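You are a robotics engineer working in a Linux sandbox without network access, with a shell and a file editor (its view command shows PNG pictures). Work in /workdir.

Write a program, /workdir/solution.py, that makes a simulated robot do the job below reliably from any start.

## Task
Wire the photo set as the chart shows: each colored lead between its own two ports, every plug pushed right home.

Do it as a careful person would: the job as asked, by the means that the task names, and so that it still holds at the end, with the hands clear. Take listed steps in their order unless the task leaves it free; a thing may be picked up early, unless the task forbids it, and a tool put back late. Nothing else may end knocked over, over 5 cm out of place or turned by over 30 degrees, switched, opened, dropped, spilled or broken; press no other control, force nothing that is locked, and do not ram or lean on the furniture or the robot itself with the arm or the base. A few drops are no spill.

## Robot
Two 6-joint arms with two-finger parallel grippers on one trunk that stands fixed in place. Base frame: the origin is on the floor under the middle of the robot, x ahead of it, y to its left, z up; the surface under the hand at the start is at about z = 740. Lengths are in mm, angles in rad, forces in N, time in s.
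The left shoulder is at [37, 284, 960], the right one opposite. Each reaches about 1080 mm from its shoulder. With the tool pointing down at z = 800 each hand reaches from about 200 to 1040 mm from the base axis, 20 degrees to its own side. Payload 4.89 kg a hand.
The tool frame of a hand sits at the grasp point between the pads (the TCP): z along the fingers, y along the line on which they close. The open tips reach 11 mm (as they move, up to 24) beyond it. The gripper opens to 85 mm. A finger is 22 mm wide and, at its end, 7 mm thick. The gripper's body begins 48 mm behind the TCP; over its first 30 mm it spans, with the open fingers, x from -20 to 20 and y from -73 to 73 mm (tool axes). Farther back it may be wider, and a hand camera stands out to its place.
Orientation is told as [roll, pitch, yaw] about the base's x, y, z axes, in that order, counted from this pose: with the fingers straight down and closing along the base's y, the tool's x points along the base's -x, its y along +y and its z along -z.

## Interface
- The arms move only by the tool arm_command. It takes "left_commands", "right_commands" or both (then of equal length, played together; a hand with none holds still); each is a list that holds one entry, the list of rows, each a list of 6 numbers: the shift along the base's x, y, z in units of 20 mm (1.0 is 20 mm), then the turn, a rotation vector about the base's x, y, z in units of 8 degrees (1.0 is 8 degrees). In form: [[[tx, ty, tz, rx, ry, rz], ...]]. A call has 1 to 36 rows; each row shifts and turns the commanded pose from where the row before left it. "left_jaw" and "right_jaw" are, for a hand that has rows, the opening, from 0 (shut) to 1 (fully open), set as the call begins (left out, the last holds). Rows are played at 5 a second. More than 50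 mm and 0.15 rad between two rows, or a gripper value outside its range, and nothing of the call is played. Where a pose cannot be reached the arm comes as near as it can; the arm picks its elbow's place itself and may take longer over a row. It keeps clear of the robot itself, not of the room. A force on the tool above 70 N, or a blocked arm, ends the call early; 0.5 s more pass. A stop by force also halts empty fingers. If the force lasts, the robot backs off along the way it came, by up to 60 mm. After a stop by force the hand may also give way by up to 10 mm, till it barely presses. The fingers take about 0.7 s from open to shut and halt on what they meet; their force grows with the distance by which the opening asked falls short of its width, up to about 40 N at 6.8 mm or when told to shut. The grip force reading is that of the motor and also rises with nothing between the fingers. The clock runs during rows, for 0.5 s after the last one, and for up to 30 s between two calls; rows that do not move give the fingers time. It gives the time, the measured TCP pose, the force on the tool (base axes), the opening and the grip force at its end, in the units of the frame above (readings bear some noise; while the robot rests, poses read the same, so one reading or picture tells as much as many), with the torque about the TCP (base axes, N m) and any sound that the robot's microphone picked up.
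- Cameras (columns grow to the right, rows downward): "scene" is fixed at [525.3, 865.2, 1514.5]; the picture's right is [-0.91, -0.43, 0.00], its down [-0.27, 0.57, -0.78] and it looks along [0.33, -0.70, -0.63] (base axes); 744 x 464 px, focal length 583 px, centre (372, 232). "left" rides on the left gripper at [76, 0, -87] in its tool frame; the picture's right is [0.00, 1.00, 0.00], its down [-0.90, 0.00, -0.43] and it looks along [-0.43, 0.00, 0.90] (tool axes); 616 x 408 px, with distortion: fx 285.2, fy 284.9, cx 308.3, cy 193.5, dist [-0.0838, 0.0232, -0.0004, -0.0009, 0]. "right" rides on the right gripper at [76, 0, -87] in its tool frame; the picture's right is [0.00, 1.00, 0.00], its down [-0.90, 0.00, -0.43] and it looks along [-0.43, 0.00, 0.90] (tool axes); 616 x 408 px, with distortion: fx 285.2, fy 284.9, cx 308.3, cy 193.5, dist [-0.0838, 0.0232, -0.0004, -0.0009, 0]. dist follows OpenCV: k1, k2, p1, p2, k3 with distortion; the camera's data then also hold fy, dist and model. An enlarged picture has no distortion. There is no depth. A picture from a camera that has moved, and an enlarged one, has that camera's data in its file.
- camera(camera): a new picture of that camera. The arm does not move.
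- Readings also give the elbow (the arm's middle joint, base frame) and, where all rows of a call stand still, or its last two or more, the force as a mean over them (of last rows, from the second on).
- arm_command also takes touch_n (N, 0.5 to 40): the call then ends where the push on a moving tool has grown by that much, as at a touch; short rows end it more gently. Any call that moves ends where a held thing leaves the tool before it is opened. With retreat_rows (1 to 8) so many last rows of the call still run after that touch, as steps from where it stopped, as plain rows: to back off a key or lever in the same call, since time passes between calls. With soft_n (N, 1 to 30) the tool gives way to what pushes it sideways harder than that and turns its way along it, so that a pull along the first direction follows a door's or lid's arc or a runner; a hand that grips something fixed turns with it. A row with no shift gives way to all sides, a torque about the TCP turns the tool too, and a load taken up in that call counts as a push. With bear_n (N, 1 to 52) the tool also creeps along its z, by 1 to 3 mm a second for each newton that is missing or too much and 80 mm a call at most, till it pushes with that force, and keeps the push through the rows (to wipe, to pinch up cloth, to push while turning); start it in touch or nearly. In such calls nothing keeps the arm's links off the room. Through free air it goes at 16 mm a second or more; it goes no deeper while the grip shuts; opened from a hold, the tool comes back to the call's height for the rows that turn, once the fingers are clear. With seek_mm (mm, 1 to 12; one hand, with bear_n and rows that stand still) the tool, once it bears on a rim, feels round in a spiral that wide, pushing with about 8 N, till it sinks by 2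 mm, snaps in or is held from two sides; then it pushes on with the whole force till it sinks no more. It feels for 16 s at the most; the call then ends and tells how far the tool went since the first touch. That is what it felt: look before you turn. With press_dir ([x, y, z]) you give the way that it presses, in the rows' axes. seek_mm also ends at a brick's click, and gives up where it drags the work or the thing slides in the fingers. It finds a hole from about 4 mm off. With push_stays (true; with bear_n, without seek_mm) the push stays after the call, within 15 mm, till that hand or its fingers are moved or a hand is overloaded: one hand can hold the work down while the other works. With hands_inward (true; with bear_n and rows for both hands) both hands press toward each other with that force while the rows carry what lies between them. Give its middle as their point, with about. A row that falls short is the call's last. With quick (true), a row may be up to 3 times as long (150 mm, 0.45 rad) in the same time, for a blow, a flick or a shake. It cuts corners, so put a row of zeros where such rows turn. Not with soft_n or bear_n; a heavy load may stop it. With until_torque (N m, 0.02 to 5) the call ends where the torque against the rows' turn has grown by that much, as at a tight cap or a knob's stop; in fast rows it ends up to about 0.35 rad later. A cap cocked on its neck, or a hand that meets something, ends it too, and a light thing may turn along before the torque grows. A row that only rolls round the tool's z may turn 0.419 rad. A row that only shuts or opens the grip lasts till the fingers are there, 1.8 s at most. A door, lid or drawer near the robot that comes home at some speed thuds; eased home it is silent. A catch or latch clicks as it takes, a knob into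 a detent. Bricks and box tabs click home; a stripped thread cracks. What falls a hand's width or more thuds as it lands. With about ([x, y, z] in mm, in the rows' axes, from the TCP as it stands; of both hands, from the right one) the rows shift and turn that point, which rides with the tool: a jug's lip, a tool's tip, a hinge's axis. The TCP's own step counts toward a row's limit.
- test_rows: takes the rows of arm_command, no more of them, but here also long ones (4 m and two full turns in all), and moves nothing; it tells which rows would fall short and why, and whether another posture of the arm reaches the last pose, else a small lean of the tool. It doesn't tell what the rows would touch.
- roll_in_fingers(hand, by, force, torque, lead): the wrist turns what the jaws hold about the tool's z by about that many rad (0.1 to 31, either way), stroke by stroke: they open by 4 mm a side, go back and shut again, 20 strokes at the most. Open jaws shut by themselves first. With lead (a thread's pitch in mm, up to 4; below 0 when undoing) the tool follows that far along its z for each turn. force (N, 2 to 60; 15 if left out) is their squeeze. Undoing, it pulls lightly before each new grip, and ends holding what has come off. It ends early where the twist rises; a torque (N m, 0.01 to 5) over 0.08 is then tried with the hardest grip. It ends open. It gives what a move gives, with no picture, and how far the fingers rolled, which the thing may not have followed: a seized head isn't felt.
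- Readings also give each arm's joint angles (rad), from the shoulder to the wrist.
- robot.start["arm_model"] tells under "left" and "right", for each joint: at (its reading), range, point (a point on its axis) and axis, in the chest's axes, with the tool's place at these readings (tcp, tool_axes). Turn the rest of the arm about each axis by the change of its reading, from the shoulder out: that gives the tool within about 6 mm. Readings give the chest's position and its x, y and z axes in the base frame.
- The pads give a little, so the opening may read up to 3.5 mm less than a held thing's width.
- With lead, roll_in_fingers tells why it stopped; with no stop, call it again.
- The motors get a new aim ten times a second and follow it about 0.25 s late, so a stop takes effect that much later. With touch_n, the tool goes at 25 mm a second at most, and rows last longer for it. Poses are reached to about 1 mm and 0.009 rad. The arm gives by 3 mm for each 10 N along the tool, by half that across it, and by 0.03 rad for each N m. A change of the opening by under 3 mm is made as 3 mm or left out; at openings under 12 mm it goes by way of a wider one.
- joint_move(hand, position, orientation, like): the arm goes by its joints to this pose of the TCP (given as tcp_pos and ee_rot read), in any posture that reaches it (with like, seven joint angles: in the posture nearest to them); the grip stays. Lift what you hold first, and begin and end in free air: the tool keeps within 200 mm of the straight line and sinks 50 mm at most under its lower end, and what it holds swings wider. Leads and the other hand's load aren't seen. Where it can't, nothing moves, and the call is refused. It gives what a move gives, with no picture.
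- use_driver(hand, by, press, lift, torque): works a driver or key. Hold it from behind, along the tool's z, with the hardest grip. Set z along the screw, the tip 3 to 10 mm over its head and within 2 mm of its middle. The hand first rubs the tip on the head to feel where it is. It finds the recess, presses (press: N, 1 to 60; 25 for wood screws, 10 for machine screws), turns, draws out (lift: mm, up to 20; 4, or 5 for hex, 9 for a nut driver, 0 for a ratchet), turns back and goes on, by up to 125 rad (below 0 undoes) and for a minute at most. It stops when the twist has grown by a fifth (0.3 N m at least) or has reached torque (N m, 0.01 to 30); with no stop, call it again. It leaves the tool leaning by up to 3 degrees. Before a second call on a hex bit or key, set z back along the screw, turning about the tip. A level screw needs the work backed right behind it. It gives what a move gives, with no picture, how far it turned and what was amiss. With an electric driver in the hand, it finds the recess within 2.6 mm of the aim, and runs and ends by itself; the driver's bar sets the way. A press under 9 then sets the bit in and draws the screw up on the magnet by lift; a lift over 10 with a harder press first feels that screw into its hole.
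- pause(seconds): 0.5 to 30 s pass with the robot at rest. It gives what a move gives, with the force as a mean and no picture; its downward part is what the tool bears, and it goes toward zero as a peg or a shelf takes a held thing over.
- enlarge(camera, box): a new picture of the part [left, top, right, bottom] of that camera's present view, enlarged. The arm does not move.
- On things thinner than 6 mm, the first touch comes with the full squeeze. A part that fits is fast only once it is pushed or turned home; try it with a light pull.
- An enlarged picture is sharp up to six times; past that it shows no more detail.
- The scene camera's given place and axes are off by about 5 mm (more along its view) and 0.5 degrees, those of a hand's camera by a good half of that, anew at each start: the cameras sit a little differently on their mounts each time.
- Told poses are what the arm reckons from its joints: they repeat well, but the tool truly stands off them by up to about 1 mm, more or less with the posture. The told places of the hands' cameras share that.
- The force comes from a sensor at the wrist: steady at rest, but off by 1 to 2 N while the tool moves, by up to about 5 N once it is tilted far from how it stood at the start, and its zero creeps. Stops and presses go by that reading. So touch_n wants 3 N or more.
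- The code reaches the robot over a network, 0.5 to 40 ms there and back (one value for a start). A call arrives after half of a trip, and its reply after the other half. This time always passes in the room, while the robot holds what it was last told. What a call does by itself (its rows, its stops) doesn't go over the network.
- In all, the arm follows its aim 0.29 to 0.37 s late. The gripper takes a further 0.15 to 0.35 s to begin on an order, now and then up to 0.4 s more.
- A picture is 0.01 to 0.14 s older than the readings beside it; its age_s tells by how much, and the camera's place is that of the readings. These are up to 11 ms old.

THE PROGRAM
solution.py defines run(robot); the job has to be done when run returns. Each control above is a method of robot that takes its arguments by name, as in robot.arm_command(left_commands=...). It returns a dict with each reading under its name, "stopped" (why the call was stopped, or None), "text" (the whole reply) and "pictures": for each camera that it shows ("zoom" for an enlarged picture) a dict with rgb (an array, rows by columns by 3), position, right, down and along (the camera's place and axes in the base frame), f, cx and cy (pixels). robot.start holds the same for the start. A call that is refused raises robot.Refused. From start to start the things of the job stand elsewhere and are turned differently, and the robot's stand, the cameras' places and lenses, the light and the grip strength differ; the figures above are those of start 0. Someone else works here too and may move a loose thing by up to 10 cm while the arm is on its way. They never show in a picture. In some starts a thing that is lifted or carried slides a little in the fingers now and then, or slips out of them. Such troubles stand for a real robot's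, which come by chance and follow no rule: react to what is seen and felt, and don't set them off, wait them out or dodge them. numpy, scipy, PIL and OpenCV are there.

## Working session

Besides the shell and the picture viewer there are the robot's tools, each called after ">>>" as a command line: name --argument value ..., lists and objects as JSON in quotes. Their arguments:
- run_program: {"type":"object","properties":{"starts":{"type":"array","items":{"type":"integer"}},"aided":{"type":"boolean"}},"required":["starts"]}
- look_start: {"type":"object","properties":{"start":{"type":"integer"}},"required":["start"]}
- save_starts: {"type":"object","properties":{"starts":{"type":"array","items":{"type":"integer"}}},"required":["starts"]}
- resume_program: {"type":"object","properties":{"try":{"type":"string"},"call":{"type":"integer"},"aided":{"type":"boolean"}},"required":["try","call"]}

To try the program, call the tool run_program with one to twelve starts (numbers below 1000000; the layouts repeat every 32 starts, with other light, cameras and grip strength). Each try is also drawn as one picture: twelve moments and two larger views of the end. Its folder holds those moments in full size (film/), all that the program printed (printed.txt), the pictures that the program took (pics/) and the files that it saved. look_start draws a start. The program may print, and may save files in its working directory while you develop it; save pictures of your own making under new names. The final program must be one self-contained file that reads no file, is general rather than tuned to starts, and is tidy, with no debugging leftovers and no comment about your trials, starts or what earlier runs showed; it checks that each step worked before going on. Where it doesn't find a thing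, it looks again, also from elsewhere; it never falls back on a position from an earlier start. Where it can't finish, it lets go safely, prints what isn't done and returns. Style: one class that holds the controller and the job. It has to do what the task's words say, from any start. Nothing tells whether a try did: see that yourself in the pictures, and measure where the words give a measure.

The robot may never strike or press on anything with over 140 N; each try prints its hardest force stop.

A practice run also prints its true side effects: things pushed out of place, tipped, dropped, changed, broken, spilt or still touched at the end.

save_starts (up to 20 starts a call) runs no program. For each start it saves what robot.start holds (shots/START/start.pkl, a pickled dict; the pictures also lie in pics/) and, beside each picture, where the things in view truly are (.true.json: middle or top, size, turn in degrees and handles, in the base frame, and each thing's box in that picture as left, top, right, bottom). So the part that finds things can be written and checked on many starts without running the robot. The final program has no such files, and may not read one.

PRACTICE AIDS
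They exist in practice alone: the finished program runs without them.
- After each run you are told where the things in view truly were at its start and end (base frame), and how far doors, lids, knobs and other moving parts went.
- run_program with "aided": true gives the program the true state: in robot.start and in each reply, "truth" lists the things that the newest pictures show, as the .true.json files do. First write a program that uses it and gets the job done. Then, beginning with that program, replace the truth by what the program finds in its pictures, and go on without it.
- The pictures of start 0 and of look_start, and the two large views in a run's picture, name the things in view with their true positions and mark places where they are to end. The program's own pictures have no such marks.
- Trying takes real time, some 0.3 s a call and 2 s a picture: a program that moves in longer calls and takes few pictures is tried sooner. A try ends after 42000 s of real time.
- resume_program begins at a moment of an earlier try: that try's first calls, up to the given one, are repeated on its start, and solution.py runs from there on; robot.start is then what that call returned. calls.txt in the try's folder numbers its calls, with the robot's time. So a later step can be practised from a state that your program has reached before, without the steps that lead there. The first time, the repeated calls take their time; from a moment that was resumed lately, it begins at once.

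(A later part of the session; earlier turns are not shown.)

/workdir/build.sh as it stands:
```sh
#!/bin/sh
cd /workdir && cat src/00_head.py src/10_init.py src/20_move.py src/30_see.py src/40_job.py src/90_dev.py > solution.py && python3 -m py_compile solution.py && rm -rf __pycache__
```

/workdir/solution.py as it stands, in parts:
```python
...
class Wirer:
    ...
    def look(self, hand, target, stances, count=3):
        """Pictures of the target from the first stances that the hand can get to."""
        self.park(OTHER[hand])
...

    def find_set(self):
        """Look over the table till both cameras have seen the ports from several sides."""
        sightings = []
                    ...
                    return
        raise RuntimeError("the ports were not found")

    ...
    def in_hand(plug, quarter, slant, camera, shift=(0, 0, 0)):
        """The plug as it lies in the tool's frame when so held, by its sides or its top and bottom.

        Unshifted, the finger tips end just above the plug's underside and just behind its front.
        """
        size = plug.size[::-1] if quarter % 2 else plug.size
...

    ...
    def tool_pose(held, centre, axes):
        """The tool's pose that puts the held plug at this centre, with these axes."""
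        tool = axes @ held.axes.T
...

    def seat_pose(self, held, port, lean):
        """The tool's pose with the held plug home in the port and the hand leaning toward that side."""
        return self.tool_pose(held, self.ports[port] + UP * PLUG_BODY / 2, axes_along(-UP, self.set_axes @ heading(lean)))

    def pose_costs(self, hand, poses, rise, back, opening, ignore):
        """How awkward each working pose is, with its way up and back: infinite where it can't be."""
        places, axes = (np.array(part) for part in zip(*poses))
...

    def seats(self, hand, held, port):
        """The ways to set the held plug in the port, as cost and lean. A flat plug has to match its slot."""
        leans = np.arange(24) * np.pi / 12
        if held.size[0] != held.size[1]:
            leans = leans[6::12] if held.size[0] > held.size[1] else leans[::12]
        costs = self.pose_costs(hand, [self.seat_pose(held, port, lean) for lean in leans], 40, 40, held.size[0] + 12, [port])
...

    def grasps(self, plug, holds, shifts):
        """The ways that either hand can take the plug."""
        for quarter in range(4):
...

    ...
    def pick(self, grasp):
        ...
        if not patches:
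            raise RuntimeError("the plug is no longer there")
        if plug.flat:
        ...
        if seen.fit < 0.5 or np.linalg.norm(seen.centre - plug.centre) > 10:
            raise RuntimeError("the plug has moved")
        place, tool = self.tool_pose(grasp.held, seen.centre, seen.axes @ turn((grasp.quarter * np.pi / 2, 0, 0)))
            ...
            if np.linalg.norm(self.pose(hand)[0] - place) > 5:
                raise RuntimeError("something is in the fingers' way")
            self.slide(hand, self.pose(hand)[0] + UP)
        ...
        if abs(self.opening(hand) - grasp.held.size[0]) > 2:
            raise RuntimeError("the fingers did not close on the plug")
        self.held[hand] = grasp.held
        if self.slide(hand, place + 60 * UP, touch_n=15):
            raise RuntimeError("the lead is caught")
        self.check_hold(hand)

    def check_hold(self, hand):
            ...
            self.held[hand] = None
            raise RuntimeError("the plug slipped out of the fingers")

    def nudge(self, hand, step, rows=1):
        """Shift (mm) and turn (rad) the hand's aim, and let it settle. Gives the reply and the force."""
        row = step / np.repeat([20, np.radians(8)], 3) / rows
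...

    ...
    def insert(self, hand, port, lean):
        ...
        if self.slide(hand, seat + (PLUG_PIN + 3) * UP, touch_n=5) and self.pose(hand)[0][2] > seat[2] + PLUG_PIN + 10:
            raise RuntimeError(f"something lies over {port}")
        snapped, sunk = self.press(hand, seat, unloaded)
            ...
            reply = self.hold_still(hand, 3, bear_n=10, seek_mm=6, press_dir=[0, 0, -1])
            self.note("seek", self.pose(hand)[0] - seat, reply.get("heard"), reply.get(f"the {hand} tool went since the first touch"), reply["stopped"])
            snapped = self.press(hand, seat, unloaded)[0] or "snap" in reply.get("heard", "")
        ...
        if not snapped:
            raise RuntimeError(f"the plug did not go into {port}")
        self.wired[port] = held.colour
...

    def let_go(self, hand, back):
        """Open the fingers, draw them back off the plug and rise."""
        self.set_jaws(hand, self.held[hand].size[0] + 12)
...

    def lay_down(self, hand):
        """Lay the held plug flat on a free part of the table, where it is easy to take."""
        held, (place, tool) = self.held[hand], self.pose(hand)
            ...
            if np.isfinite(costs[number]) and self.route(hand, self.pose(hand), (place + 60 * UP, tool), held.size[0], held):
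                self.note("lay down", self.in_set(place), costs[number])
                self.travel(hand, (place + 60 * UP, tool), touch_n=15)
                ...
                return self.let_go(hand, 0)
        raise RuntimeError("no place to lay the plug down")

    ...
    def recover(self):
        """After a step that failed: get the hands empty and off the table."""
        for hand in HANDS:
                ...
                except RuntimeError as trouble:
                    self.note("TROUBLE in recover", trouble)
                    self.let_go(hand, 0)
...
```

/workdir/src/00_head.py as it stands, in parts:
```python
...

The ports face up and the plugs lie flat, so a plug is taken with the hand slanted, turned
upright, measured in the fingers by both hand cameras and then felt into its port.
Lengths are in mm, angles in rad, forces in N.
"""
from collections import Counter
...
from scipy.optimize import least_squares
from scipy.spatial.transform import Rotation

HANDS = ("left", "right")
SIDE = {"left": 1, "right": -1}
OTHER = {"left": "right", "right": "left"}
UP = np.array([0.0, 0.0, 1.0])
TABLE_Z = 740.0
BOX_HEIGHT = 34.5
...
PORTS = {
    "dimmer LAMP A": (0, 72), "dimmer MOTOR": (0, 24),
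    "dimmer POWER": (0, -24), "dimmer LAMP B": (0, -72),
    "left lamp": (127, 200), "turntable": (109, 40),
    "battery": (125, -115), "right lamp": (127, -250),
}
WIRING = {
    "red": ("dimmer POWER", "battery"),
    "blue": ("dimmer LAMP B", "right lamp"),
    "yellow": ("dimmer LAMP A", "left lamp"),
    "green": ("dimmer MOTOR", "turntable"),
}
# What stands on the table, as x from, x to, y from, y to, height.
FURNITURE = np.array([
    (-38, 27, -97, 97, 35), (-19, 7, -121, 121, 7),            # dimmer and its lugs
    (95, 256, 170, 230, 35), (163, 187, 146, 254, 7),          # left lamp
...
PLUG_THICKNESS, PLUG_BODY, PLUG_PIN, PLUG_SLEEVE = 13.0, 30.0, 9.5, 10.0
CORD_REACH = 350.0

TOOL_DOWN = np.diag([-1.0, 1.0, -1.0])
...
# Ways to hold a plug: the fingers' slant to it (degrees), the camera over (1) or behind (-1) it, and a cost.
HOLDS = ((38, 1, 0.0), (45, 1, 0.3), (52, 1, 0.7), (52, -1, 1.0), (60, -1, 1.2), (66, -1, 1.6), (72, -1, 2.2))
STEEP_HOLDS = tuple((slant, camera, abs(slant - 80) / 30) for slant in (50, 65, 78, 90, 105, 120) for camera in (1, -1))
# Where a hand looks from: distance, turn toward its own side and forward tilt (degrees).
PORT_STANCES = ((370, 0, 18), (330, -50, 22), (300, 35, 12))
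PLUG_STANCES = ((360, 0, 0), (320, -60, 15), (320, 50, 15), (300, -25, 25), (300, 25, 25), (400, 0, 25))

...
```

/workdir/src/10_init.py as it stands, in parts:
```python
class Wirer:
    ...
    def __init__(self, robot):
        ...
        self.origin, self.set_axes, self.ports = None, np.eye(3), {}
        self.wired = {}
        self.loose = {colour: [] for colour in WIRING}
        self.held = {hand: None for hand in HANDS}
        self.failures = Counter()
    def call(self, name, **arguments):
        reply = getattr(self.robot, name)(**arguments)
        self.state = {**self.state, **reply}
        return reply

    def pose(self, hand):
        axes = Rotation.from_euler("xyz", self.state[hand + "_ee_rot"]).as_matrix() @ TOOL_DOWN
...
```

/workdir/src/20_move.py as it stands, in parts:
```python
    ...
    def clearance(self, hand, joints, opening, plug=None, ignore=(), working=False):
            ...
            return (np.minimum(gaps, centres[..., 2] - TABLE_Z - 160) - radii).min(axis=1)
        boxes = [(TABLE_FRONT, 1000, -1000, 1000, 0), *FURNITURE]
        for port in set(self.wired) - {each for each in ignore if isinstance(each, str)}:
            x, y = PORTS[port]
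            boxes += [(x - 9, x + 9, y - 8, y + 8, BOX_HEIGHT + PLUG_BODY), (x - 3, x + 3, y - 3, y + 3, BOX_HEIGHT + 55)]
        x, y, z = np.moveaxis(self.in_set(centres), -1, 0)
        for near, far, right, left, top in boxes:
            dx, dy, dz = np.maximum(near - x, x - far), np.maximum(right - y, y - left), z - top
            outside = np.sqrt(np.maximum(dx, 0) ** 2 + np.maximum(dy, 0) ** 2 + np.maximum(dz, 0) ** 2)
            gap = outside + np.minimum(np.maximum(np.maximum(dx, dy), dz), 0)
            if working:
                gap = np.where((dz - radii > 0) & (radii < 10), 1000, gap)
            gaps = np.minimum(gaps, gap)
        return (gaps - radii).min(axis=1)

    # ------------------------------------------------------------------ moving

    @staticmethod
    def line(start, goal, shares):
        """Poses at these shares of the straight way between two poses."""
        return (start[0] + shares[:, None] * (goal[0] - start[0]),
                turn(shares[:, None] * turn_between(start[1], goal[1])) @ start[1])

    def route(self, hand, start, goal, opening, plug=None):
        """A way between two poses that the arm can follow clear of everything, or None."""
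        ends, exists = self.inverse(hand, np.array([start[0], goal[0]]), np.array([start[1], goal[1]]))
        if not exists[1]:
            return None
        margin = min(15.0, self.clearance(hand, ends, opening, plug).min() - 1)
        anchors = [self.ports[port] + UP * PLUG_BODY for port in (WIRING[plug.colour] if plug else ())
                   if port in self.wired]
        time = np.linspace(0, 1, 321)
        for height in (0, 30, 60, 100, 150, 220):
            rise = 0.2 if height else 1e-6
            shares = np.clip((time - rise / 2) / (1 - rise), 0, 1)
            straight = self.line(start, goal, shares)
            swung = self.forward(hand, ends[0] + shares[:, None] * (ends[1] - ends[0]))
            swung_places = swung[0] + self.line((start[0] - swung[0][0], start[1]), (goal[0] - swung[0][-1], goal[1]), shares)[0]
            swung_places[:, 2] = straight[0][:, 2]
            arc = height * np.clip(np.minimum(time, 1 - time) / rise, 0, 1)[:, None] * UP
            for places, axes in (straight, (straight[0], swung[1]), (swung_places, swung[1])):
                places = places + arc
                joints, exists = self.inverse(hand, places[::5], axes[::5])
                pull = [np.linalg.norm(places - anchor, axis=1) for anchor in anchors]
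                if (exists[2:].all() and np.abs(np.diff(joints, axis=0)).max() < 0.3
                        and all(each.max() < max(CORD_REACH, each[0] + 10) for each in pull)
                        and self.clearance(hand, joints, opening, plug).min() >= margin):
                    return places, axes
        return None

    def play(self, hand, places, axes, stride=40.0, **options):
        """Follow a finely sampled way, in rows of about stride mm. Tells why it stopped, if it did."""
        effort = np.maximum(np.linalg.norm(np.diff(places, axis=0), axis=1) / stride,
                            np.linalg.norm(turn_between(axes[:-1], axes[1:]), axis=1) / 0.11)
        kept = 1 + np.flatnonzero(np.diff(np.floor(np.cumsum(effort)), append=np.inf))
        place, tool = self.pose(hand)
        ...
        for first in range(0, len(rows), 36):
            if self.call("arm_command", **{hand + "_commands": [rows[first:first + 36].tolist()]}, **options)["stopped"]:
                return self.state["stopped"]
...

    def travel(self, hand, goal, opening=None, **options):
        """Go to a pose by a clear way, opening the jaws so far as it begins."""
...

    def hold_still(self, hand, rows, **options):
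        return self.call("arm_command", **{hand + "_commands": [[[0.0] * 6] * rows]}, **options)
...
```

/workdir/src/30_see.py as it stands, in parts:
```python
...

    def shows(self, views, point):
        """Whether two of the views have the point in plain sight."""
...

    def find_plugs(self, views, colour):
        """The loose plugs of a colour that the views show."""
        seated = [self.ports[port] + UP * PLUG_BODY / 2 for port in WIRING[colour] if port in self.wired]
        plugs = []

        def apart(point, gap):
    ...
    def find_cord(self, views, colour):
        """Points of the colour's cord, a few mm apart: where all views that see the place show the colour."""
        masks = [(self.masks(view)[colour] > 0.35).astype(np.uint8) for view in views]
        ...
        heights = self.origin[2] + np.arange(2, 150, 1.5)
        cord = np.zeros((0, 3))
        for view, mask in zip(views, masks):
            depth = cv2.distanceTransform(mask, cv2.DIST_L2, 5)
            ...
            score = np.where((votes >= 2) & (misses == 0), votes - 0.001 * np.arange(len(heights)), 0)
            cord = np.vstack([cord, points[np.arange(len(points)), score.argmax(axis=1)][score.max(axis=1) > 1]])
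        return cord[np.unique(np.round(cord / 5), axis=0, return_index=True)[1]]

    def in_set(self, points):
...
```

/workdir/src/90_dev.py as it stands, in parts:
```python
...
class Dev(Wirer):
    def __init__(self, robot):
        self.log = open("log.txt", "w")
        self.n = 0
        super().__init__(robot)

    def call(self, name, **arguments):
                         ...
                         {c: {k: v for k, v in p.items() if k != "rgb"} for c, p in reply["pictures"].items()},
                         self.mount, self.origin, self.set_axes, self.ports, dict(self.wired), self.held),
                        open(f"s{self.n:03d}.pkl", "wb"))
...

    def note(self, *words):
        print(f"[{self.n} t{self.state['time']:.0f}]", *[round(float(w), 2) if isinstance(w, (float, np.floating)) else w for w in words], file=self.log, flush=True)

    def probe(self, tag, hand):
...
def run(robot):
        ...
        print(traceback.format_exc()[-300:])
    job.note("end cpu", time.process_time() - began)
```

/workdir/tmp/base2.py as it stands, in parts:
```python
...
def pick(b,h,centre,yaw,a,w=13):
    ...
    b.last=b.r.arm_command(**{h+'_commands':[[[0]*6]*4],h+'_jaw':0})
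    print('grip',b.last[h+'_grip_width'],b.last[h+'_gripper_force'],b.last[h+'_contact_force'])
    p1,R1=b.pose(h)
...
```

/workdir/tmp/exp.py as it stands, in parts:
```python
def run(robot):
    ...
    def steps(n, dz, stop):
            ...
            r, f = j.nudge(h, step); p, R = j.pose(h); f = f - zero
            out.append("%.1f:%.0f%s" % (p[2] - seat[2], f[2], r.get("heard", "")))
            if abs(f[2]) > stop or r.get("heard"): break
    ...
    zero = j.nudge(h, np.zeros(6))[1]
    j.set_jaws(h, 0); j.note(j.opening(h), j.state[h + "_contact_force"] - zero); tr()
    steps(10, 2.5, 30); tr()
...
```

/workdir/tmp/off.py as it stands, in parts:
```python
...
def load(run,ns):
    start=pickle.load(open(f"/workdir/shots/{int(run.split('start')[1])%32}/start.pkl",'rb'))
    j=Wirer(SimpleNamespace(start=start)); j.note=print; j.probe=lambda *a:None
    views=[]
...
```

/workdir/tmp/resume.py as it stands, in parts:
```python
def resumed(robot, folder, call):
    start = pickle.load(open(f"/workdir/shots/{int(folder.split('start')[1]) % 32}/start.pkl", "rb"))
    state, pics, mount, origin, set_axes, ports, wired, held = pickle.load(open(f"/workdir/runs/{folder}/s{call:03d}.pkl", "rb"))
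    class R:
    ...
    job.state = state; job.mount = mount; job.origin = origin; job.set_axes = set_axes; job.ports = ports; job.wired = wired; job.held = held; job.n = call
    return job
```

View /workdir/tmp/v.png

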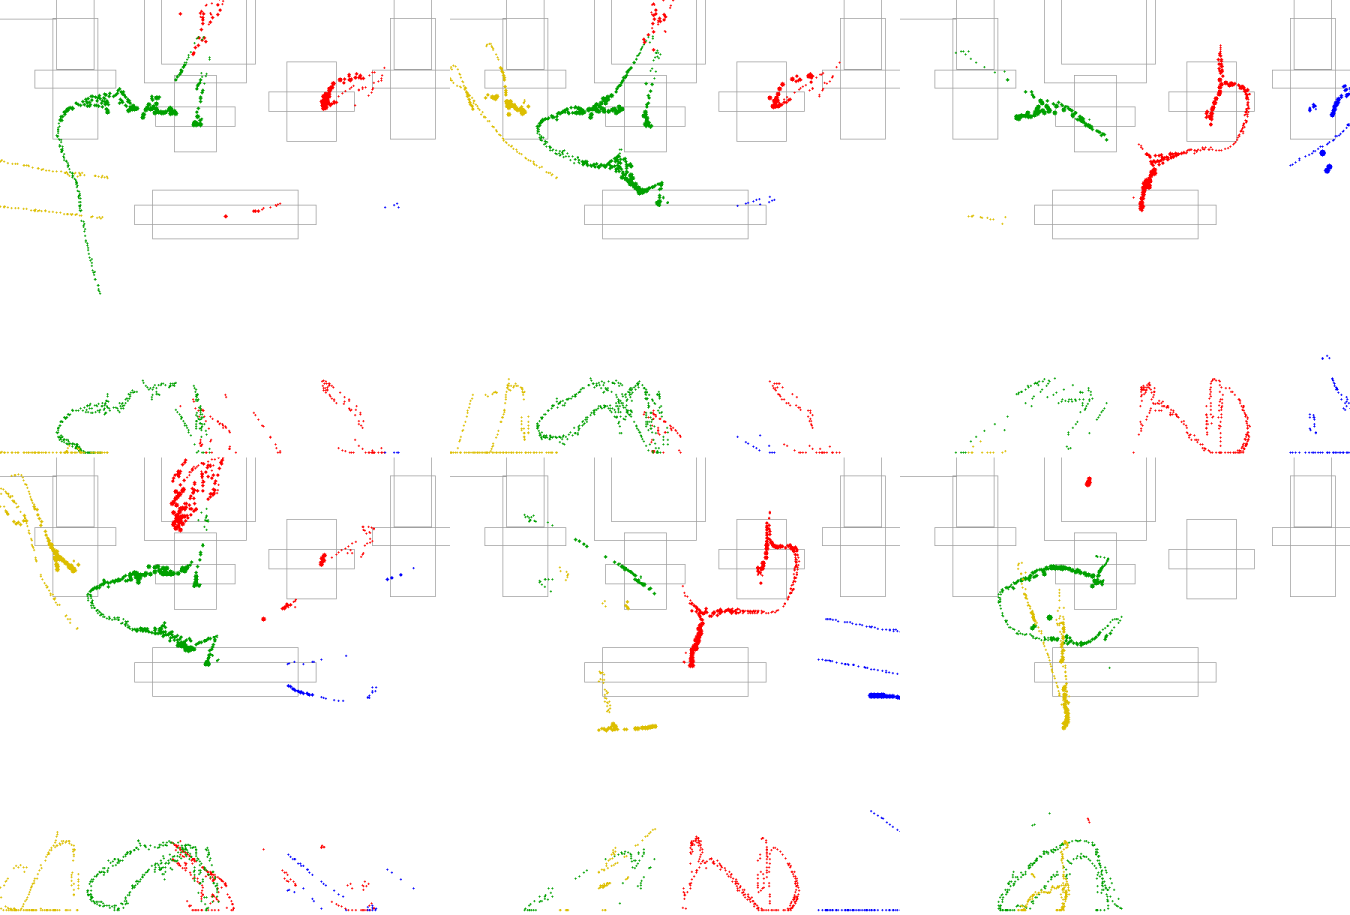

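```bash
cd /workdir; cp -r src tmp/src_v1; python3 - <<'E'
s=open('src/00_head.py').read()
s=s.replace('''The ports face up and the plugs lie flat, so a plug is taken with the hand slanted, turned
upright, measured in the fingers by both hand cameras and then felt into its port.
''','''The ports face up and the plugs lie flat, so a plug is taken with the hand slanted, turned
upright over its port and pressed till it snaps. The hands' cameras find ports, plugs and
cords, and check at the end that every plug is home.
''')
s=s.replace("from scipy.spatial.transform","from scipy.spatial import cKDTree\nfrom scipy.spatial.transform")
s=s.replace('''WIRING = {
    "red": ("dimmer POWER", "battery"),
    "blue": ("dimmer LAMP B", "right lamp"),
    "yellow": ("dimmer LAMP A", "left lamp"),
    "green": ("dimmer MOTOR", "turntable"),
}''','''# The chart, in an order that keeps finished leads out of the hand's way.
WIRING = {
    "yellow": ("left lamp", "dimmer LAMP A"),
    "green": ("turntable", "dimmer MOTOR"),
    "red": ("battery", "dimmer POWER"),
    "blue": ("right lamp", "dimmer LAMP B"),
}''')
s=s.replace("CORD_REACH = 350.0\n","CORD_THICKNESS, CORD_REACH = 4.0, 350.0\n# Over the table: where a hand clears the cords' arches, and where no cord can still hang on it.\nCRUISE_HEIGHT, FREE_HEIGHT = 150.0, 230.0\n")
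s=s.replace("(52, -1, 1.0), (60, -1, 1.2), (66, -1, 1.6), (72, -1, 2.2))","(52, -1, 2.6), (60, -1, 2.8), (66, -1, 3.2), (72, -1, 3.8))")
s=s.replace("PLUG_STANCES =","CHECK_STANCES = ((280, 0, 30), (280, -45, 30), (280, 40, 25), (330, 0, 0), (340, -25, 20), (340, 20, 35))\nPLUG_STANCES =")
open('src/00_head.py','w').write(s)

s=open('src/10_init.py').read()
s=s.replace('''        self.wired = {}
        self.loose = {colour: [] for colour in WIRING}
''','''        self.wired, self.standing = {}, {}
        self.loose = {colour: [] for colour in WIRING}
        self.cords = {colour: np.zeros((0, 4)) for colour in WIRING}
''')
s=s.replace('''        reply = getattr(self.robot, name)(**arguments)
''','''        try:
            reply = getattr(self.robot, name)(**arguments)
        except self.robot.Refused as refusal:
            raise RuntimeError(f"{name} was refused: {refusal}") from refusal
''')
open('src/10_init.py','w').write(s)

s=open('src/30_see.py').read()
a=s.index("    def shows(self"); b=s.index("    def find_plugs(self")
s=s[:a]+s[b:]
s=s.replace('''        seated = [self.ports[port] + UP * PLUG_BODY / 2 for port in WIRING[colour] if port in self.wired]
        plugs = []
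''','''        seated = [self.ports[port] + UP * PLUG_BODY / 2 for port in WIRING[colour] if port in self.wired | self.standing]
        plugs = []
''')
s=s.replace('''"""Points of the colour's cord, a few mm apart: where all views that see the place show the colour."""''','''"""Points on the colour's cord, a few mm apart, each with the number of views that agree on it."""''')
s=s.replace("        cord = np.zeros((0, 3))\n","        cord = np.zeros((0, 4))\n")
s=s.replace('''            cord = np.vstack([cord, points[np.arange(len(points)), score.argmax(axis=1)][score.max(axis=1) > 1]])
        return cord[np.unique(np.round(cord / 5), axis=0, return_index=True)[1]]
''','''            best = np.arange(len(points)), score.argmax(axis=1)
            cord = np.vstack([cord, np.column_stack([points[best], votes[best]])[score[best] > 0]])
        cord = cord[np.argsort(-cord[:, 3])]
        cord = cord[self.gap_to(FURNITURE, cord[:, :3]).min(axis=0) > -3]
        return cord[np.unique(np.round(cord[:, :3] / 5), axis=0, return_index=True)[1]]

    def cord_handles(self, colour):
        """Straight, well seen bits of the cord, described like plugs so that they can be taken."""
        cord = self.cords[colour][self.cords[colour][:, 3] > 2, :3]
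        handles = []
        for point in cord:
            near = cord[np.linalg.norm(cord - point, axis=1) < 13]
            if len(near) < 4 or any(np.linalg.norm(point - handle.centre) < 12 for handle in handles):
                continue
            centre = near.mean(axis=0)
            _, spread, (along, *_) = np.linalg.svd(near - centre)
            if spread[1] < 0.25 * spread[0] and abs(along[2]) < 0.7:
                flat = centre[2] < self.origin[2] + CORD_THICKNESS + 1
                if flat:
                    centre[2], along[2] = self.origin[2] + CORD_THICKNESS / 2, 0
                handles.append(SimpleNamespace(colour=colour, size=(CORD_THICKNESS,) * 2, centre=centre,
                                               axes=axes_along(along, UP), flat=flat, port=None))
        return handles
''')
open('src/30_see.py','w').write(s)

s=open('src/20_move.py').read()
a=s.index("        boxes = [(TABLE_FRONT"); b=s.index("    # ------------------------------------------------------------------ moving")
s=s[:a]+'''        boxes = [(TABLE_FRONT, 1000, -1000, 1000, 0), *FURNITURE]
        for port in set(self.wired | self.standing) - {each for each in ignore if isinstance(each, str)}:
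            x, y = PORTS[port]
            boxes += [(x - 9, x + 9, y - 8, y + 8, BOX_HEIGHT + PLUG_BODY), (x - 3, x + 3, y - 3, y + 3, BOX_HEIGHT + 55)]
        for box, gap in zip(boxes, self.gap_to(boxes, centres)):
            spared = working & (radii < 10) & (centres[..., 2] - radii > self.origin[2] + box[4])
            gaps = np.minimum(gaps, np.where(spared, 1000, gap))
        return (gaps - radii).min(axis=1)

    def gap_to(self, boxes, points):
        """For each box on the table, the signed distance of the points from it."""
        x, y, z = np.moveaxis(self.in_set(points), -1, 0)
        gaps = []
        for near, far, right, left, top in boxes:
            dx, dy, dz = np.maximum(near - x, x - far), np.maximum(right - y, y - left), z - top
            outside = np.sqrt(np.maximum(dx, 0) ** 2 + np.maximum(dy, 0) ** 2 + np.maximum(dz, 0) ** 2)
            gaps.append(outside + np.minimum(np.maximum(np.maximum(dx, dy), dz), 0))
        return np.array(gaps)

    def tangle(self, hand, joints, opening, plug):
        """How much the other leads' cords are in the way of hand and plug, from 0 to 3, for rows of joint angles."""
        cords = np.vstack([cord[:, :3] for colour, cord in self.cords.items() if colour != plug.colour])
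        if not len(cords):
            return np.zeros(len(joints))
        centres, radii = self.balls(hand, joints, opening, plug)
        depth = radii + CORD_THICKNESS - cKDTree(cords).query(centres, distance_upper_bound=60)[0]
        return np.minimum(0.4 * np.clip(depth / 5, 0, 1).sum(axis=1), 3)

'''+s[b:]
a=s.index("    def route(self"); b=s.index("    def play(self")
s=s[:a]+'''    def route(self, hand, start, goal, opening, plug=None):
        """A way between two poses that the arm can follow clear of everything, or None.

        It leads up, across over the cords and down, and never pulls a half wired lead taut.
        """
        ends, exists = self.inverse(hand, np.array([start[0], goal[0]]), np.array([start[1], goal[1]]))
        if not exists[1]:
            return None
        margin = min(15.0, self.clearance(hand, ends, opening, plug).min() - 1)
        anchors = [self.ports[port] + UP * PLUG_BODY for port in (WIRING[plug.colour] if plug else ())
                   if port in self.wired]
        time = np.linspace(0, 1, 321)
        ramp = np.clip(np.minimum(time, 1 - time) / 0.2, 0, 1)
        levels = [(CRUISE_HEIGHT + more, wait) for more in (0, 50, 110, 180, 240, -40) for wait in (0.2, 0.08)]
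        direct = [(0, 0)] if np.linalg.norm((goal[0] - start[0])[:2]) < 65 and goal[0][2] > start[0][2] else []
        for level, wait in direct + levels:
            shares = np.clip((time - wait) / (1 - 2 * wait), 0, 1)
            straight = self.line(start, goal, shares)
            swung = self.forward(hand, ends[0] + shares[:, None] * (ends[1] - ends[0]))
            swung_places = swung[0] + self.line((start[0] - swung[0][0], start[1]), (goal[0] - swung[0][-1], goal[1]), shares)[0]
            heights = straight[0][:, 2] + ramp * np.maximum(TABLE_Z + level - straight[0][:, 2], 0)
            for places, axes in (straight, (straight[0], swung[1]), (swung_places, swung[1])):
                places = np.column_stack([places[:, :2], heights])
                joints, exists = self.inverse(hand, places[::5], axes[::5])
                pull = [np.linalg.norm(places - anchor, axis=1) for anchor in anchors]
                if (exists[2:].all() and np.abs(np.diff(joints, axis=0)).max() < 0.3
                        and all(each.max() < max(CORD_REACH, each[0] + 10) for each in pull)
                        and self.clearance(hand, joints, opening, plug).min() >= margin):
                    return places, axes
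        return None

'''+s[b:]
a=s.index("    def travel(self"); b=s.index("    def hold_still(self")
s=s[:a]+'''    def travel(self, hand, goal, opening=None):
        """Go to a pose by a clear way, opening the jaws so far as it begins.

        Among the cords the hand goes slowly and feels; if it is held up, it goes back the way it came.
        """
        way = self.route(hand, self.pose(hand), goal, max(self.opening(hand), opening or 0), self.held[hand])
        if way is None:
            raise RuntimeError(f"no clear way for the {hand} hand")
        places, axes = way
        options = {} if opening is None else {hand + "_jaw": opening / FULL_OPENING}
        if places[:, 2].min() < TABLE_Z + CRUISE_HEIGHT + 10:
            options["touch_n"] = 10
        stopped = self.play(hand, places, axes, **options)
        if stopped:
            place, tool = self.pose(hand)
            reached = np.argmin(np.linalg.norm(places - place, axis=1) + 100 * np.linalg.norm(turn_between(axes, tool), axis=1))
            self.play(hand, places[max(reached, 1)::-1], axes[max(reached, 1)::-1], touch_n=35)
            raise RuntimeError(f"the {hand} hand did not arrive: {stopped}")

    def withdraw(self, hand):
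        """Turn the empty hand upright and lift it over the set, so that a cord on it slides off."""
        place, tool = self.pose(hand)
        lean = np.cross(tool[:, 2], -UP)
        upright = turn(unit(lean + 1e-9) * np.arccos(np.clip(-tool[2, 2], -1, 1))) @ tool
        inward = -40 * unit(place * (1, 1, 0))
        for swing, first_rise in ((0, None), (0, 15), (1.2, 25), (-1.2, 25), (2.4, 40), (-2.4, 40)):
            if self.pose(hand)[0][2] > TABLE_Z + FREE_HEIGHT - 10:
                return
            axes = turn(UP * swing) @ upright
            try:
                if first_rise:
                    self.travel(hand, (place + first_rise * UP, axes))
                self.travel(hand, (np.r_[(place + inward)[:2], TABLE_Z + FREE_HEIGHT], axes))
            except RuntimeError as trouble:
                self.note("TROUBLE withdraw", swing, first_rise, str(trouble)[:60])

'''+s[b:]
open('src/20_move.py','w').write(s)
E
cat > src/40_job.py <<'E'

    # ------------------------------------------------------------------ looking around

    def look(self, hand, target, stances, count=3):
        """Pictures of the target from the first stances that the hand can get to."""
        self.park(OTHER[hand])
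        views = []
        for distance, swing, tilt in stances:
            axes = turn(UP * np.radians(swing) * SIDE[hand]) @ turn((0, -np.radians(tilt), 0)) @ TOOL_DOWN
            sight = np.array([-np.sin(CAMERA_TILT - 0.25), 0, np.cos(CAMERA_TILT - 0.25)])
            goal = target - axes @ (CAMERA_AT + distance * sight), axes
            joints, exists = self.inverse(hand, goal[0][None], axes[None])
            if len(views) < count and exists[0] and self.clearance(hand, joints, self.opening(hand))[0] > 40:
                try:
                    self.travel(hand, goal)
                except RuntimeError:
                    continue
                views.append(self.take(hand))
        return views

    def find_set(self):
        """Look over the table till both cameras have seen the ports from several sides."""
        sightings = []
        for ahead, aside in ((850, 30), (800, 170), (800, -110), (720, 30)):
            for hand in HANDS:
                target = np.array([ahead, aside, TABLE_Z + BOX_HEIGHT])
                sightings += [(view, self.match_ports(view)) for view in self.look(hand, target, PORT_STANCES)]
            sightings = [(view, found) for view, found in sightings if found]
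            if all(sum(view.camera == hand for view, _ in sightings) >= 2 for hand in HANDS):
                if self.calibrate(sightings) < 0.6:
                    return
        raise RuntimeError("the ports were not found")

    def open_ports(self, colour):
        return [port for port in WIRING[colour] if port not in self.wired]

    @staticmethod
    def side_of(colour):
        return np.sign(sum(PORTS[port][1] for port in WIRING[colour]))

    def find_lead(self, colour):
        """Look for the lead's loose plugs and the cords around, first on its own side of the set, then elsewhere."""
        self.loose = {each: [] for each in WIRING}
        self.cords = {each: np.zeros((0, 4)) for each in WIRING}
        standing = [plug for plug in self.standing.values() if plug.colour == colour]
        for x, y in ((-10, 180), (20, 0), (60, 340), (-110, 340), (-20, -190), (-20, -380)):
            y *= self.side_of(colour)
            hand = "left" if y + self.side_of(colour) > 0 else "right"
            target = self.origin + self.set_axes @ (x, y, 0)
            views = self.look(hand, target, PLUG_STANCES)
            for each in WIRING:
                self.cords[each] = np.vstack([self.cords[each], self.find_cord(views, each)])
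                if self.open_ports(each) and not self.loose[each]:
                    self.loose[each] = [plug for plug in self.find_plugs(views, each)
                                        if np.linalg.norm(plug.centre - target) < 260]
            if self.loose[colour] or standing:
                return

    def check_ports(self):
        """See which ports hold a plug, and whether it is home. What seems amiss is looked at again, from nearer."""
        for colours in (("yellow", "green"), ("red", "blue")):
            hand = "left" if self.side_of(colours[0]) > 0 else "right"
            ports = {port: colour for colour in colours for port in WIRING[colour]}
            views = self.look(hand, np.mean([self.ports[port] for port in ports], axis=0) + 15 * UP, CHECK_STANCES)
            for port, colour in ports.items():
                plug = self.fit_standing_plug(views, colour, port)
                if port in self.wired and (plug is None or plug.proud > 2.5):
                    again = self.look(hand, self.ports[port] + 15 * UP, CHECK_STANCES[::-1], count=4)
                    plug = self.fit_standing_plug(again, colour, port)
                    if len(again) > 1 and (plug is None or plug.proud > 3.5):
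                        del self.wired[port]
                self.note("check", port, port in self.wired, plug and plug.proud, plug and plug.fit)
                self.standing.pop(port, None)
                if plug is not None and port not in self.wired:
                    self.standing[port] = plug

    # ------------------------------------------------------------------ choosing hand, hold and lean

    @staticmethod
    def in_hand(plug, quarter, slant, camera, shift=(0, 0, 0)):
        """The plug as it lies in the tool's frame when so held, by its sides or its top and bottom.

        Unshifted, the finger tips end just above the plug's underside and just behind its front.
        """
        size = plug.size[::-1] if quarter % 2 else plug.size
        sin, cos = np.sin(np.radians(slant)), np.cos(np.radians(slant))
        axes = np.array([(camera * sin, 0, camera * cos), (0, -camera, 0), (cos, 0, -sin)])
        tips = (FINGER_HEEL * [(1, 1, 1), (-1, 1, 1)]) @ axes
        tcp = np.array([PLUG_BODY / 2 - 3 - tips[:, 0].max(), 0, 1.5 - size[1] / 2 - tips[:, 2].min()]) + shift
        return SimpleNamespace(colour=plug.colour, size=size, axes=axes, centre=-axes @ tcp)

    @staticmethod
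    def tool_pose(held, centre, axes):
        """The tool's pose that puts the held plug at this centre, with these axes."""
        tool = axes @ held.axes.T
        return centre - tool @ held.centre, tool

    def seat_pose(self, held, port, lean):
        """The tool's pose with the held plug home in the port and the hand leaning toward that side."""
        return self.tool_pose(held, self.ports[port] + UP * PLUG_BODY / 2, axes_along(-UP, self.set_axes @ heading(lean)))

    def pose_costs(self, hand, held, poses, rise, back, opening, ignore):
        """How awkward each working pose is, with its way up and back: infinite where it can't be."""
        places, axes = (np.array(part) for part in zip(*poses))
        gaps, strain, tangle = [], 0, 0
        for shift in (0, rise / 3 * UP, rise * UP, -back * axes[:, :, 2]):
            joints, exists = self.inverse(hand, places + shift, axes)
            gaps.append(np.where(exists, self.clearance(hand, joints, opening, ignore=ignore, working=True), -1))
            strain = np.maximum(strain, 4 * np.maximum(0.6 - joints[:, 2], 0) + 2 * np.maximum(np.abs(joints[:, 5]) - 2.7, 0))
            tangle = np.maximum(tangle, self.tangle(hand, joints, opening, held))
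        gaps = np.min(gaps, axis=0)
        return np.where(gaps > 0.5, strain + tangle + np.maximum(10 - gaps, 0) / 4, np.inf)

    def seats(self, hand, held, port):
        """The ways to set the held plug in the port, as cost and lean.

        A flat plug has to match its slot, and the hand should lean away from the lead's wired end.
        """
        leans = np.arange(48) * np.pi / 24
        if held.size[0] != held.size[1]:
            leans = leans[12::24] if held.size[0] > held.size[1] else leans[::24]
        poses = [self.seat_pose(held, port, lean) for lean in leans]
        costs = self.pose_costs(hand, held, poses, 40, 40, held.size[0] + 12, [port])
        for other in set(WIRING[held.colour]) & set(self.wired):
            toward = unit(np.subtract(PORTS[other], PORTS[port]))
            costs += [2.5 * max(0, 0.3 + heading(lean)[:2] @ toward) for lean in leans]
        return [(cost + self.failures[port, hand, round(lean * 2)], lean)
                for cost, lean in zip(costs, leans) if np.isfinite(cost)]

    def grasps(self, plug, holds, shifts):
        """The ways that either hand can take the plug."""
        for quarter in range(4):
            axes = plug.axes @ turn((quarter * np.pi / 2, 0, 0))
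            if abs(axes[2, 1]) > 0.75 or axes[2, 2] < -0.5:
                continue
            kinds = [(slant, camera, cost + np.linalg.norm(shift) / 6, self.in_hand(plug, quarter, slant, camera, shift))
                     for slant, camera, cost in holds for shift in shifts]
            poses = [self.tool_pose(held, plug.centre, axes) for *_, held in kinds]
            for hand in HANDS:
                for play, extra in ((18, 0), (11, 0.8), (7, 2)):
                    opening = kinds[0][3].size[0] + play
                    costs = self.pose_costs(hand, kinds[0][3], poses, 60, 60 if plug.port else 0, opening, [plug, plug.port])
                    for (slant, camera, cost, held), pose, awkward in zip(kinds, poses, costs):
                        key = plug.colour, hand, slant, camera
                        if np.isfinite(awkward):
                            yield SimpleNamespace(hand=hand, plug=plug, quarter=quarter, held=held, pose=pose, key=key,
                                                  opening=opening, cost=cost + extra + awkward + self.failures[key])

    def plan(self, plugs, port):
        """The least awkward way to take one of the plugs to the port, as grasp and lean, or None."""
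        options, seats = [], {}
        for order, plug in enumerate(sorted(plugs, key=lambda plug: -plug.centre[0])):
            for grasp in self.grasps(plug, HOLDS, [(0, 0, 0)]):
                key = grasp.key, grasp.held.size
                if key not in seats:
                    seats[key] = self.seats(grasp.hand, grasp.held, port)
                ahead = plug.axes @ turn((grasp.quarter * np.pi / 2, 0, 0))[:, 2] if plug.port else plug.axes[:, 0]
                for cost, lean in seats[key]:
                    twist = np.arccos(self.set_axes @ heading(lean) @ ahead * 0.999)
                    options.append((cost + grasp.cost + 0.4 * twist + 1.0 * order, grasp, lean))
        tried = set()
        for cost, grasp, lean in sorted(options, key=lambda option: option[0]):
            key = id(grasp.plug), grasp.key, round(lean)
            if key not in tried and len(tried) < 12:
                tried.add(key)
                self.park(OTHER[grasp.hand])
                seat = self.seat_pose(grasp.held, port, lean)
                lifted, over = (grasp.pose[0] + 60 * UP, grasp.pose[1]), (seat[0] + 40 * UP, seat[1])
                if self.route(grasp.hand, lifted, over, grasp.held.size[0], grasp.held):
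                    self.note("plan", port, grasp.key, "open", grasp.opening, "lean", np.degrees(lean), "cost", cost, grasp.cost)
                    return grasp, lean
        return None

    # ------------------------------------------------------------------ one plug

    def look_closely(self, hand, plug):
        """The plug's centre and axes as the hand's camera shows them from just above."""
        patches = self.patches([self.take(hand)], plug.colour, plug.centre, 36)
        if not patches:
            raise RuntimeError("the plug is no longer there")
        centre, axes, spread = plug.centre, plug.axes, (2, 2, 1, 0.05, 0.05, 0.1)
        if plug.port:
            spread = (3, 0.4, 0.4, 0.05, 0.02, 0.02)
        elif plug.flat:
            centre, axes = np.r_[centre[:2], self.origin[2] + plug.size[1] / 2], axes_along(axes[:, 0] * (1, 1, 0), UP)
            spread = (4, 4, 0.05, 0.005, 0.005, 0.15)
        seen = self.fit_plug(patches, plug.size, centre, axes, spread)
        self.note("close", seen.centre, seen.centre - plug.centre, turn_between(plug.axes, seen.axes), "fit", seen.fit, plug.flat)
        if seen.fit < 0.5 or np.linalg.norm(seen.centre - plug.centre) > 10:
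            raise RuntimeError("the plug has moved")
        return seen

    def pick(self, grasp):
        """Take the plug, or the bit of cord, and lift it."""
        hand, plug, (place, tool) = grasp.hand, grasp.plug, grasp.pose
        is_plug = plug.size[0] > CORD_THICKNESS
        away = -tool[:, 2] if plug.port else UP
        self.park(OTHER[hand])
        self.travel(hand, (place + 60 * away, tool), grasp.opening)
        if is_plug:
            seen = self.look_closely(hand, plug)
            place, tool = self.tool_pose(grasp.held, seen.centre, seen.axes @ turn((grasp.quarter * np.pi / 2, 0, 0)))
        if self.slide(hand, place + 20 * away, tool, touch_n=8) or self.slide(hand, place, stride=3, touch_n=5):
            self.note("touch", self.pose(hand)[0] - place)
            if np.linalg.norm(self.pose(hand)[0] - place) > 4:
                raise RuntimeError("something is in the fingers' way")
            self.slide(hand, self.pose(hand)[0] + away)
        short = (self.pose(hand)[0] - place) @ tool * (1, 0, 1)
        self.set_jaws(hand, 0)
        self.loose[plug.colour] = [each for each in self.loose[plug.colour] if each is not plug]
        self.note("grip", self.opening(hand), self.state[hand + "_gripper_force"], short)
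        if is_plug and abs(self.opening(hand) - grasp.held.size[0]) > 2:
            raise RuntimeError("the fingers did not close on the plug")
        self.held[hand] = SimpleNamespace(**{**vars(grasp.held), "centre": grasp.held.centre - short})
        if plug.port:
            del self.standing[plug.port]
            if self.slide(hand, place + 30 * UP, stride=3, touch_n=40):
                self.let_go(hand, 40)
                raise RuntimeError(f"the plug does not come out of {plug.port}")
        if self.slide(hand, place + 60 * UP, touch_n=12):
            self.slide(hand, place + 15 * UP, touch_n=35)
            raise RuntimeError("the lead is caught")
        self.check_hold(hand)

    def check_hold(self, hand):
        if self.opening(hand) < self.held[hand].size[0] - 4.5:
            self.held[hand] = None
            raise RuntimeError("the plug slipped out of the fingers")

    def nudge(self, hand, step, rows=1):
        """Shift (mm) and turn (rad) the hand's aim, and let it settle. Gives the reply and the force."""
        row = step / np.repeat([20, np.radians(8)], 3) / rows
        reply = self.call("arm_command", **{hand + "_commands": [[row.tolist()] * rows + [[0.0] * 6] * 2]})
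        return reply, np.array(reply[hand + "_contact_force"])

    def press(self, hand, seat, unloaded, limit):
        """Press the held plug straight down, step by step, till it snaps in, goes no farther or the limit is reached.

        The arm gives and the wrist bends under the load, so each step also takes out the sideways
        force and the tilt. Tells whether the plug snapped, and how far it sank under the load.
        """
        start, tool = self.pose(hand)
        sent, step, snapped_at, touched_at, sunk = np.zeros(6), np.zeros(6), None, None, 0.0
        curve = []
        for _ in range(20):
            step[2] = -4 if limit > 20 else -2.5
            sent += step
            reply, force = self.nudge(hand, step)
            (place, axes), force = self.pose(hand), force - unloaded
            curve.append("%.1f:%.0f" % (place[2] - seat[2], force[2]))
            if snapped_at is None and "snap" in reply.get("heard", ""):
                snapped_at = force[2]
                curve.append("snap")
            if touched_at is None and force[2] > 1.5:
                touched_at = place[2]
            sunk = 0.0 if touched_at is None else touched_at - place[2]
            if snapped_at is None:
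                done = (force[2] > 20 and sunk < 0.8) or place[2] < seat[2] - 7
            else:
                done = force[2] > max(snapped_at + 8, 20)
            if done or force[2] > limit or reply["stopped"] or np.linalg.norm((place - start)[:2]) > 6:
                break
            step = np.r_[np.clip(0.3 * force[:2], -2, 2), 0, 0.9 * turn_between(axes, tool)]
        self.note("press", (place - seat)[:2], *curve)
        if not reply["stopped"]:
            self.nudge(hand, np.r_[place - start, turn_between(tool, axes)] - sent, rows=3)
        return snapped_at is not None, sunk

    def hover(self, hand, port, lean):
        """Carry the held plug to just over the port. Gives the TCP's place with it home, and the force at rest."""
        seat, tool = self.seat_pose(self.held[hand], port, lean)
        self.travel(hand, (seat + 40 * UP, tool))
        self.check_hold(hand)
        self.probe("hover", hand)
        unloaded = self.nudge(hand, np.zeros(6))[1]
        if self.slide(hand, seat + (PLUG_PIN + 3) * UP, touch_n=5) and self.pose(hand)[0][2] > seat[2] + PLUG_PIN + 10:
            raise RuntimeError(f"something lies over {port}")
        return seat, unloaded

    def insert(self, hand, port, lean):
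        """Push the held plug home in the port; if it stands on the rim, feel for the hole."""
        seat, unloaded = self.hover(hand, port, lean)
        snapped, sunk = self.press(hand, seat, unloaded, 52)
        if not snapped and sunk < 2:
            self.probe("rim", hand)
            reply = self.hold_still(hand, 3, bear_n=10, seek_mm=6, press_dir=[0, 0, -1])
            self.note("seek", self.pose(hand)[0] - seat, reply.get("heard"), reply.get(f"the {hand} tool went since the first touch"), reply["stopped"])
            snapped = self.press(hand, seat, unloaded, 52)[0] or "snap" in reply.get("heard", "")
        if not snapped:
            self.probe("failed", hand)
            raise RuntimeError(f"the plug did not go into {port}")
        self.wired[port] = self.held[hand].colour
        self.let_go(hand, 40)

    def stand(self, hand, port, lean):
        """Set the held plug lightly in the port, from where it can be taken by its other faces."""
        seat, unloaded = self.hover(hand, port, lean)
        self.press(hand, seat, unloaded, 10)
        self.let_go(hand, 40)
        self.check_ports()
        if port not in self.standing:
            raise RuntimeError(f"the plug did not stay in {port}")

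    def let_go(self, hand, back):
        """Open the fingers, draw them back off the plug and rise."""
        self.set_jaws(hand, self.held[hand].size[0] + 12)
        self.held[hand] = None
        place, tool = self.pose(hand)
        self.slide(hand, place - back * tool[:, 2] + (40 - back) * UP, touch_n=8)
        self.withdraw(hand)

    def lay_down(self, hand):
        """Lay the held plug flat on a free part of the table, where it is easy to take."""
        held, (place, tool) = self.held[hand], self.pose(hand)
        side = self.side_of(held.colour)
        spots = [(x, y) for x in (-100, -60) for y in (-300, -250, -200, -150, 150, 200, 250, 300)] + [(-105, 40 * side)]
        others = [plug.centre for plugs in self.loose.values() for plug in plugs]
        costs, poses = [], []
        for x, y in spots:
            centre = self.origin + self.set_axes @ (x, y, held.size[1] / 2 + 1)
            crowd = sum(max(0, 75 - np.linalg.norm(centre - other)) / 10 for other in others)
            for angle in np.arange(12) * np.pi / 6:
                poses.append(self.tool_pose(held, centre, axes_along(heading(angle), UP)))
                costs.append(crowd + 2 * (y * side < 0) + np.linalg.norm(centre - place) / 150 + abs(abs(y) - 200) / 100
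                             + 0.6 * np.linalg.norm(turn_between(tool, poses[-1][1])) + 0.5 * np.sign(y) * np.sin(angle))
        costs = costs + self.pose_costs(hand, held, poses, 60, 0, held.size[0] + 12, ())
        for number in np.argsort(costs)[:15]:
            place, tool = poses[number]
            if np.isfinite(costs[number]) and self.route(hand, self.pose(hand), (place + 60 * UP, tool), held.size[0], held):
                self.note("lay down", self.in_set(place), costs[number])
                self.travel(hand, (place + 60 * UP, tool))
                self.set_down(hand)
                return
        raise RuntimeError("no place to lay the plug down")

    def set_down(self, hand):
        """Lower what the hand holds till it touches, and let go."""
        held, (place, tool) = self.held[hand], self.pose(hand)
        drop = (place + tool @ held.centre)[2] - self.origin[2] - held.size[1] / 2 - 1
        if drop < 15 or not self.slide(hand, place - (drop - 15) * UP, touch_n=5):
            self.slide(hand, place - drop * UP, stride=3, touch_n=5)
        self.let_go(hand, 0)

    def shift_lead(self, colour):
        """Bring a plug that is awkward to take, or can't be seen, into the open: by its body or else by its cord."""
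        plugs = self.loose[colour]
        shifts = [(along, 0, up) for along in (0, -8, 7) for up in (0, 4)]
        grasps = [grasp for plug in plugs for grasp in self.grasps(plug, STEEP_HOLDS, shifts)]
        if min((grasp.cost for grasp in grasps), default=np.inf) > 4.5:
            anchors = [self.ports[port] for port in WIRING[colour] if port in self.wired] or [self.origin]
            for handle in self.cord_handles(colour):
                if plugs:
                    off = min(abs(np.linalg.norm(handle.centre - plug.centre) - 55) for plug in plugs)
                else:
                    off = max(0, 300 - np.linalg.norm(handle.centre - anchors[0]))
                for grasp in self.grasps(handle, CORD_HOLDS, [(0, 0, -0.5 if handle.flat else -5)]):
                    grasp.cost += 3.5 + off / 30
                    grasps.append(grasp)
        if not grasps:
            raise RuntimeError(f"the {colour} lead can't be reached")
        grasp = min(grasps, key=lambda grasp: grasp.cost)
        self.note("shift", grasp.key, grasp.plug.size, self.in_set(grasp.plug.centre), grasp.opening, grasp.cost)
        self.failures[grasp.key] += 1
        self.pick(grasp)
        self.lay_down(grasp.hand)

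    def recover(self):
        """After a step that failed: get the hands empty and off the table."""
        for hand in HANDS:
            try:
                if self.held[hand] is not None:
                    self.probe("lost", hand)
                    if self.pose(hand)[0][2] < self.origin[2] + BOX_HEIGHT + 45:
                        self.slide(hand, self.pose(hand)[0] + 40 * UP, touch_n=30)
                    self.check_hold(hand)
                    self.lay_down(hand)
            except RuntimeError as trouble:
                self.note("TROUBLE in recover", trouble)
            if self.held[hand] is not None:
                self.set_down(hand)
            elif self.pose(hand)[0][2] < self.origin[2] + CRUISE_HEIGHT:
                if self.opening(hand) < 20:
                    self.set_jaws(hand, self.opening(hand) + 10)
                self.slide(hand, self.pose(hand)[0] + 30 * UP, touch_n=8)
                self.withdraw(hand)

    def regrip_needed(self, plug, port):
        """Whether no hand can bring the plug into the port, holding it as it can be taken off the table."""
        return plug.size[0] != plug.size[1] and not any(
            self.seats(hand, self.in_hand(plug, 0, slant, camera), port) for hand in HANDS for slant, camera, _ in HOLDS)

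    def wire_plug(self, colour):
        """One step toward the lead's next open port: as a rule, a plug taken there and pushed home."""
        self.find_lead(colour)
        self.probe("found", colour)
        port, finish = self.open_ports(colour)[0], self.insert
        plugs = [plug for plug in self.standing.values() if plug.colour == colour]
        if not plugs and self.loose[colour] and port != WIRING[colour][1] and self.regrip_needed(self.loose[colour][0], port):
            port, finish = WIRING[colour][1], self.stand
            if self.wired.pop(port, None):
                return self.check_ports()
        plan = self.plan(plugs or self.loose[colour], port)
        if plan is None or (not plugs and plan[0].cost > 2.5 + 3 * self.failures["shift", port]):
            self.failures["shift", port] += 1
            return self.shift_lead(colour)
        grasp, lean = plan
        choices = [grasp.key, (port, grasp.hand, round(lean * 2))]
        self.failures.update(choices)
        self.pick(grasp)
        finish(grasp.hand, port, lean)
        self.failures.subtract(choices)

    def wire_lead(self, colour):
        for _ in range(8):
            if not self.open_ports(colour):
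                return
            try:
                self.wire_plug(colour)
            except RuntimeError as trouble:
                self.note("TROUBLE", colour, str(trouble)[:80])
                self.recover()
                self.check_ports()

    def run(self):
        self.find_set()
        self.note("origin", self.origin)
        for _ in range(2):
            for colour in WIRING:
                self.wire_lead(colour)
            self.check_ports()
            if len(self.wired) == len(PORTS):
                break
        for hand in HANDS:
            self.park(hand)
        print("open:", [port for port in PORTS if port not in self.wired])
E
python3 - <<'E'
s=open('/workdir/src/00_head.py').read()
s=s.replace("# Where a hand looks from","CORD_HOLDS = tuple((slant, camera, abs(slant - 90) / 30) for slant in (65, 90, 115) for camera in (1, -1))\n# Where a hand looks from")
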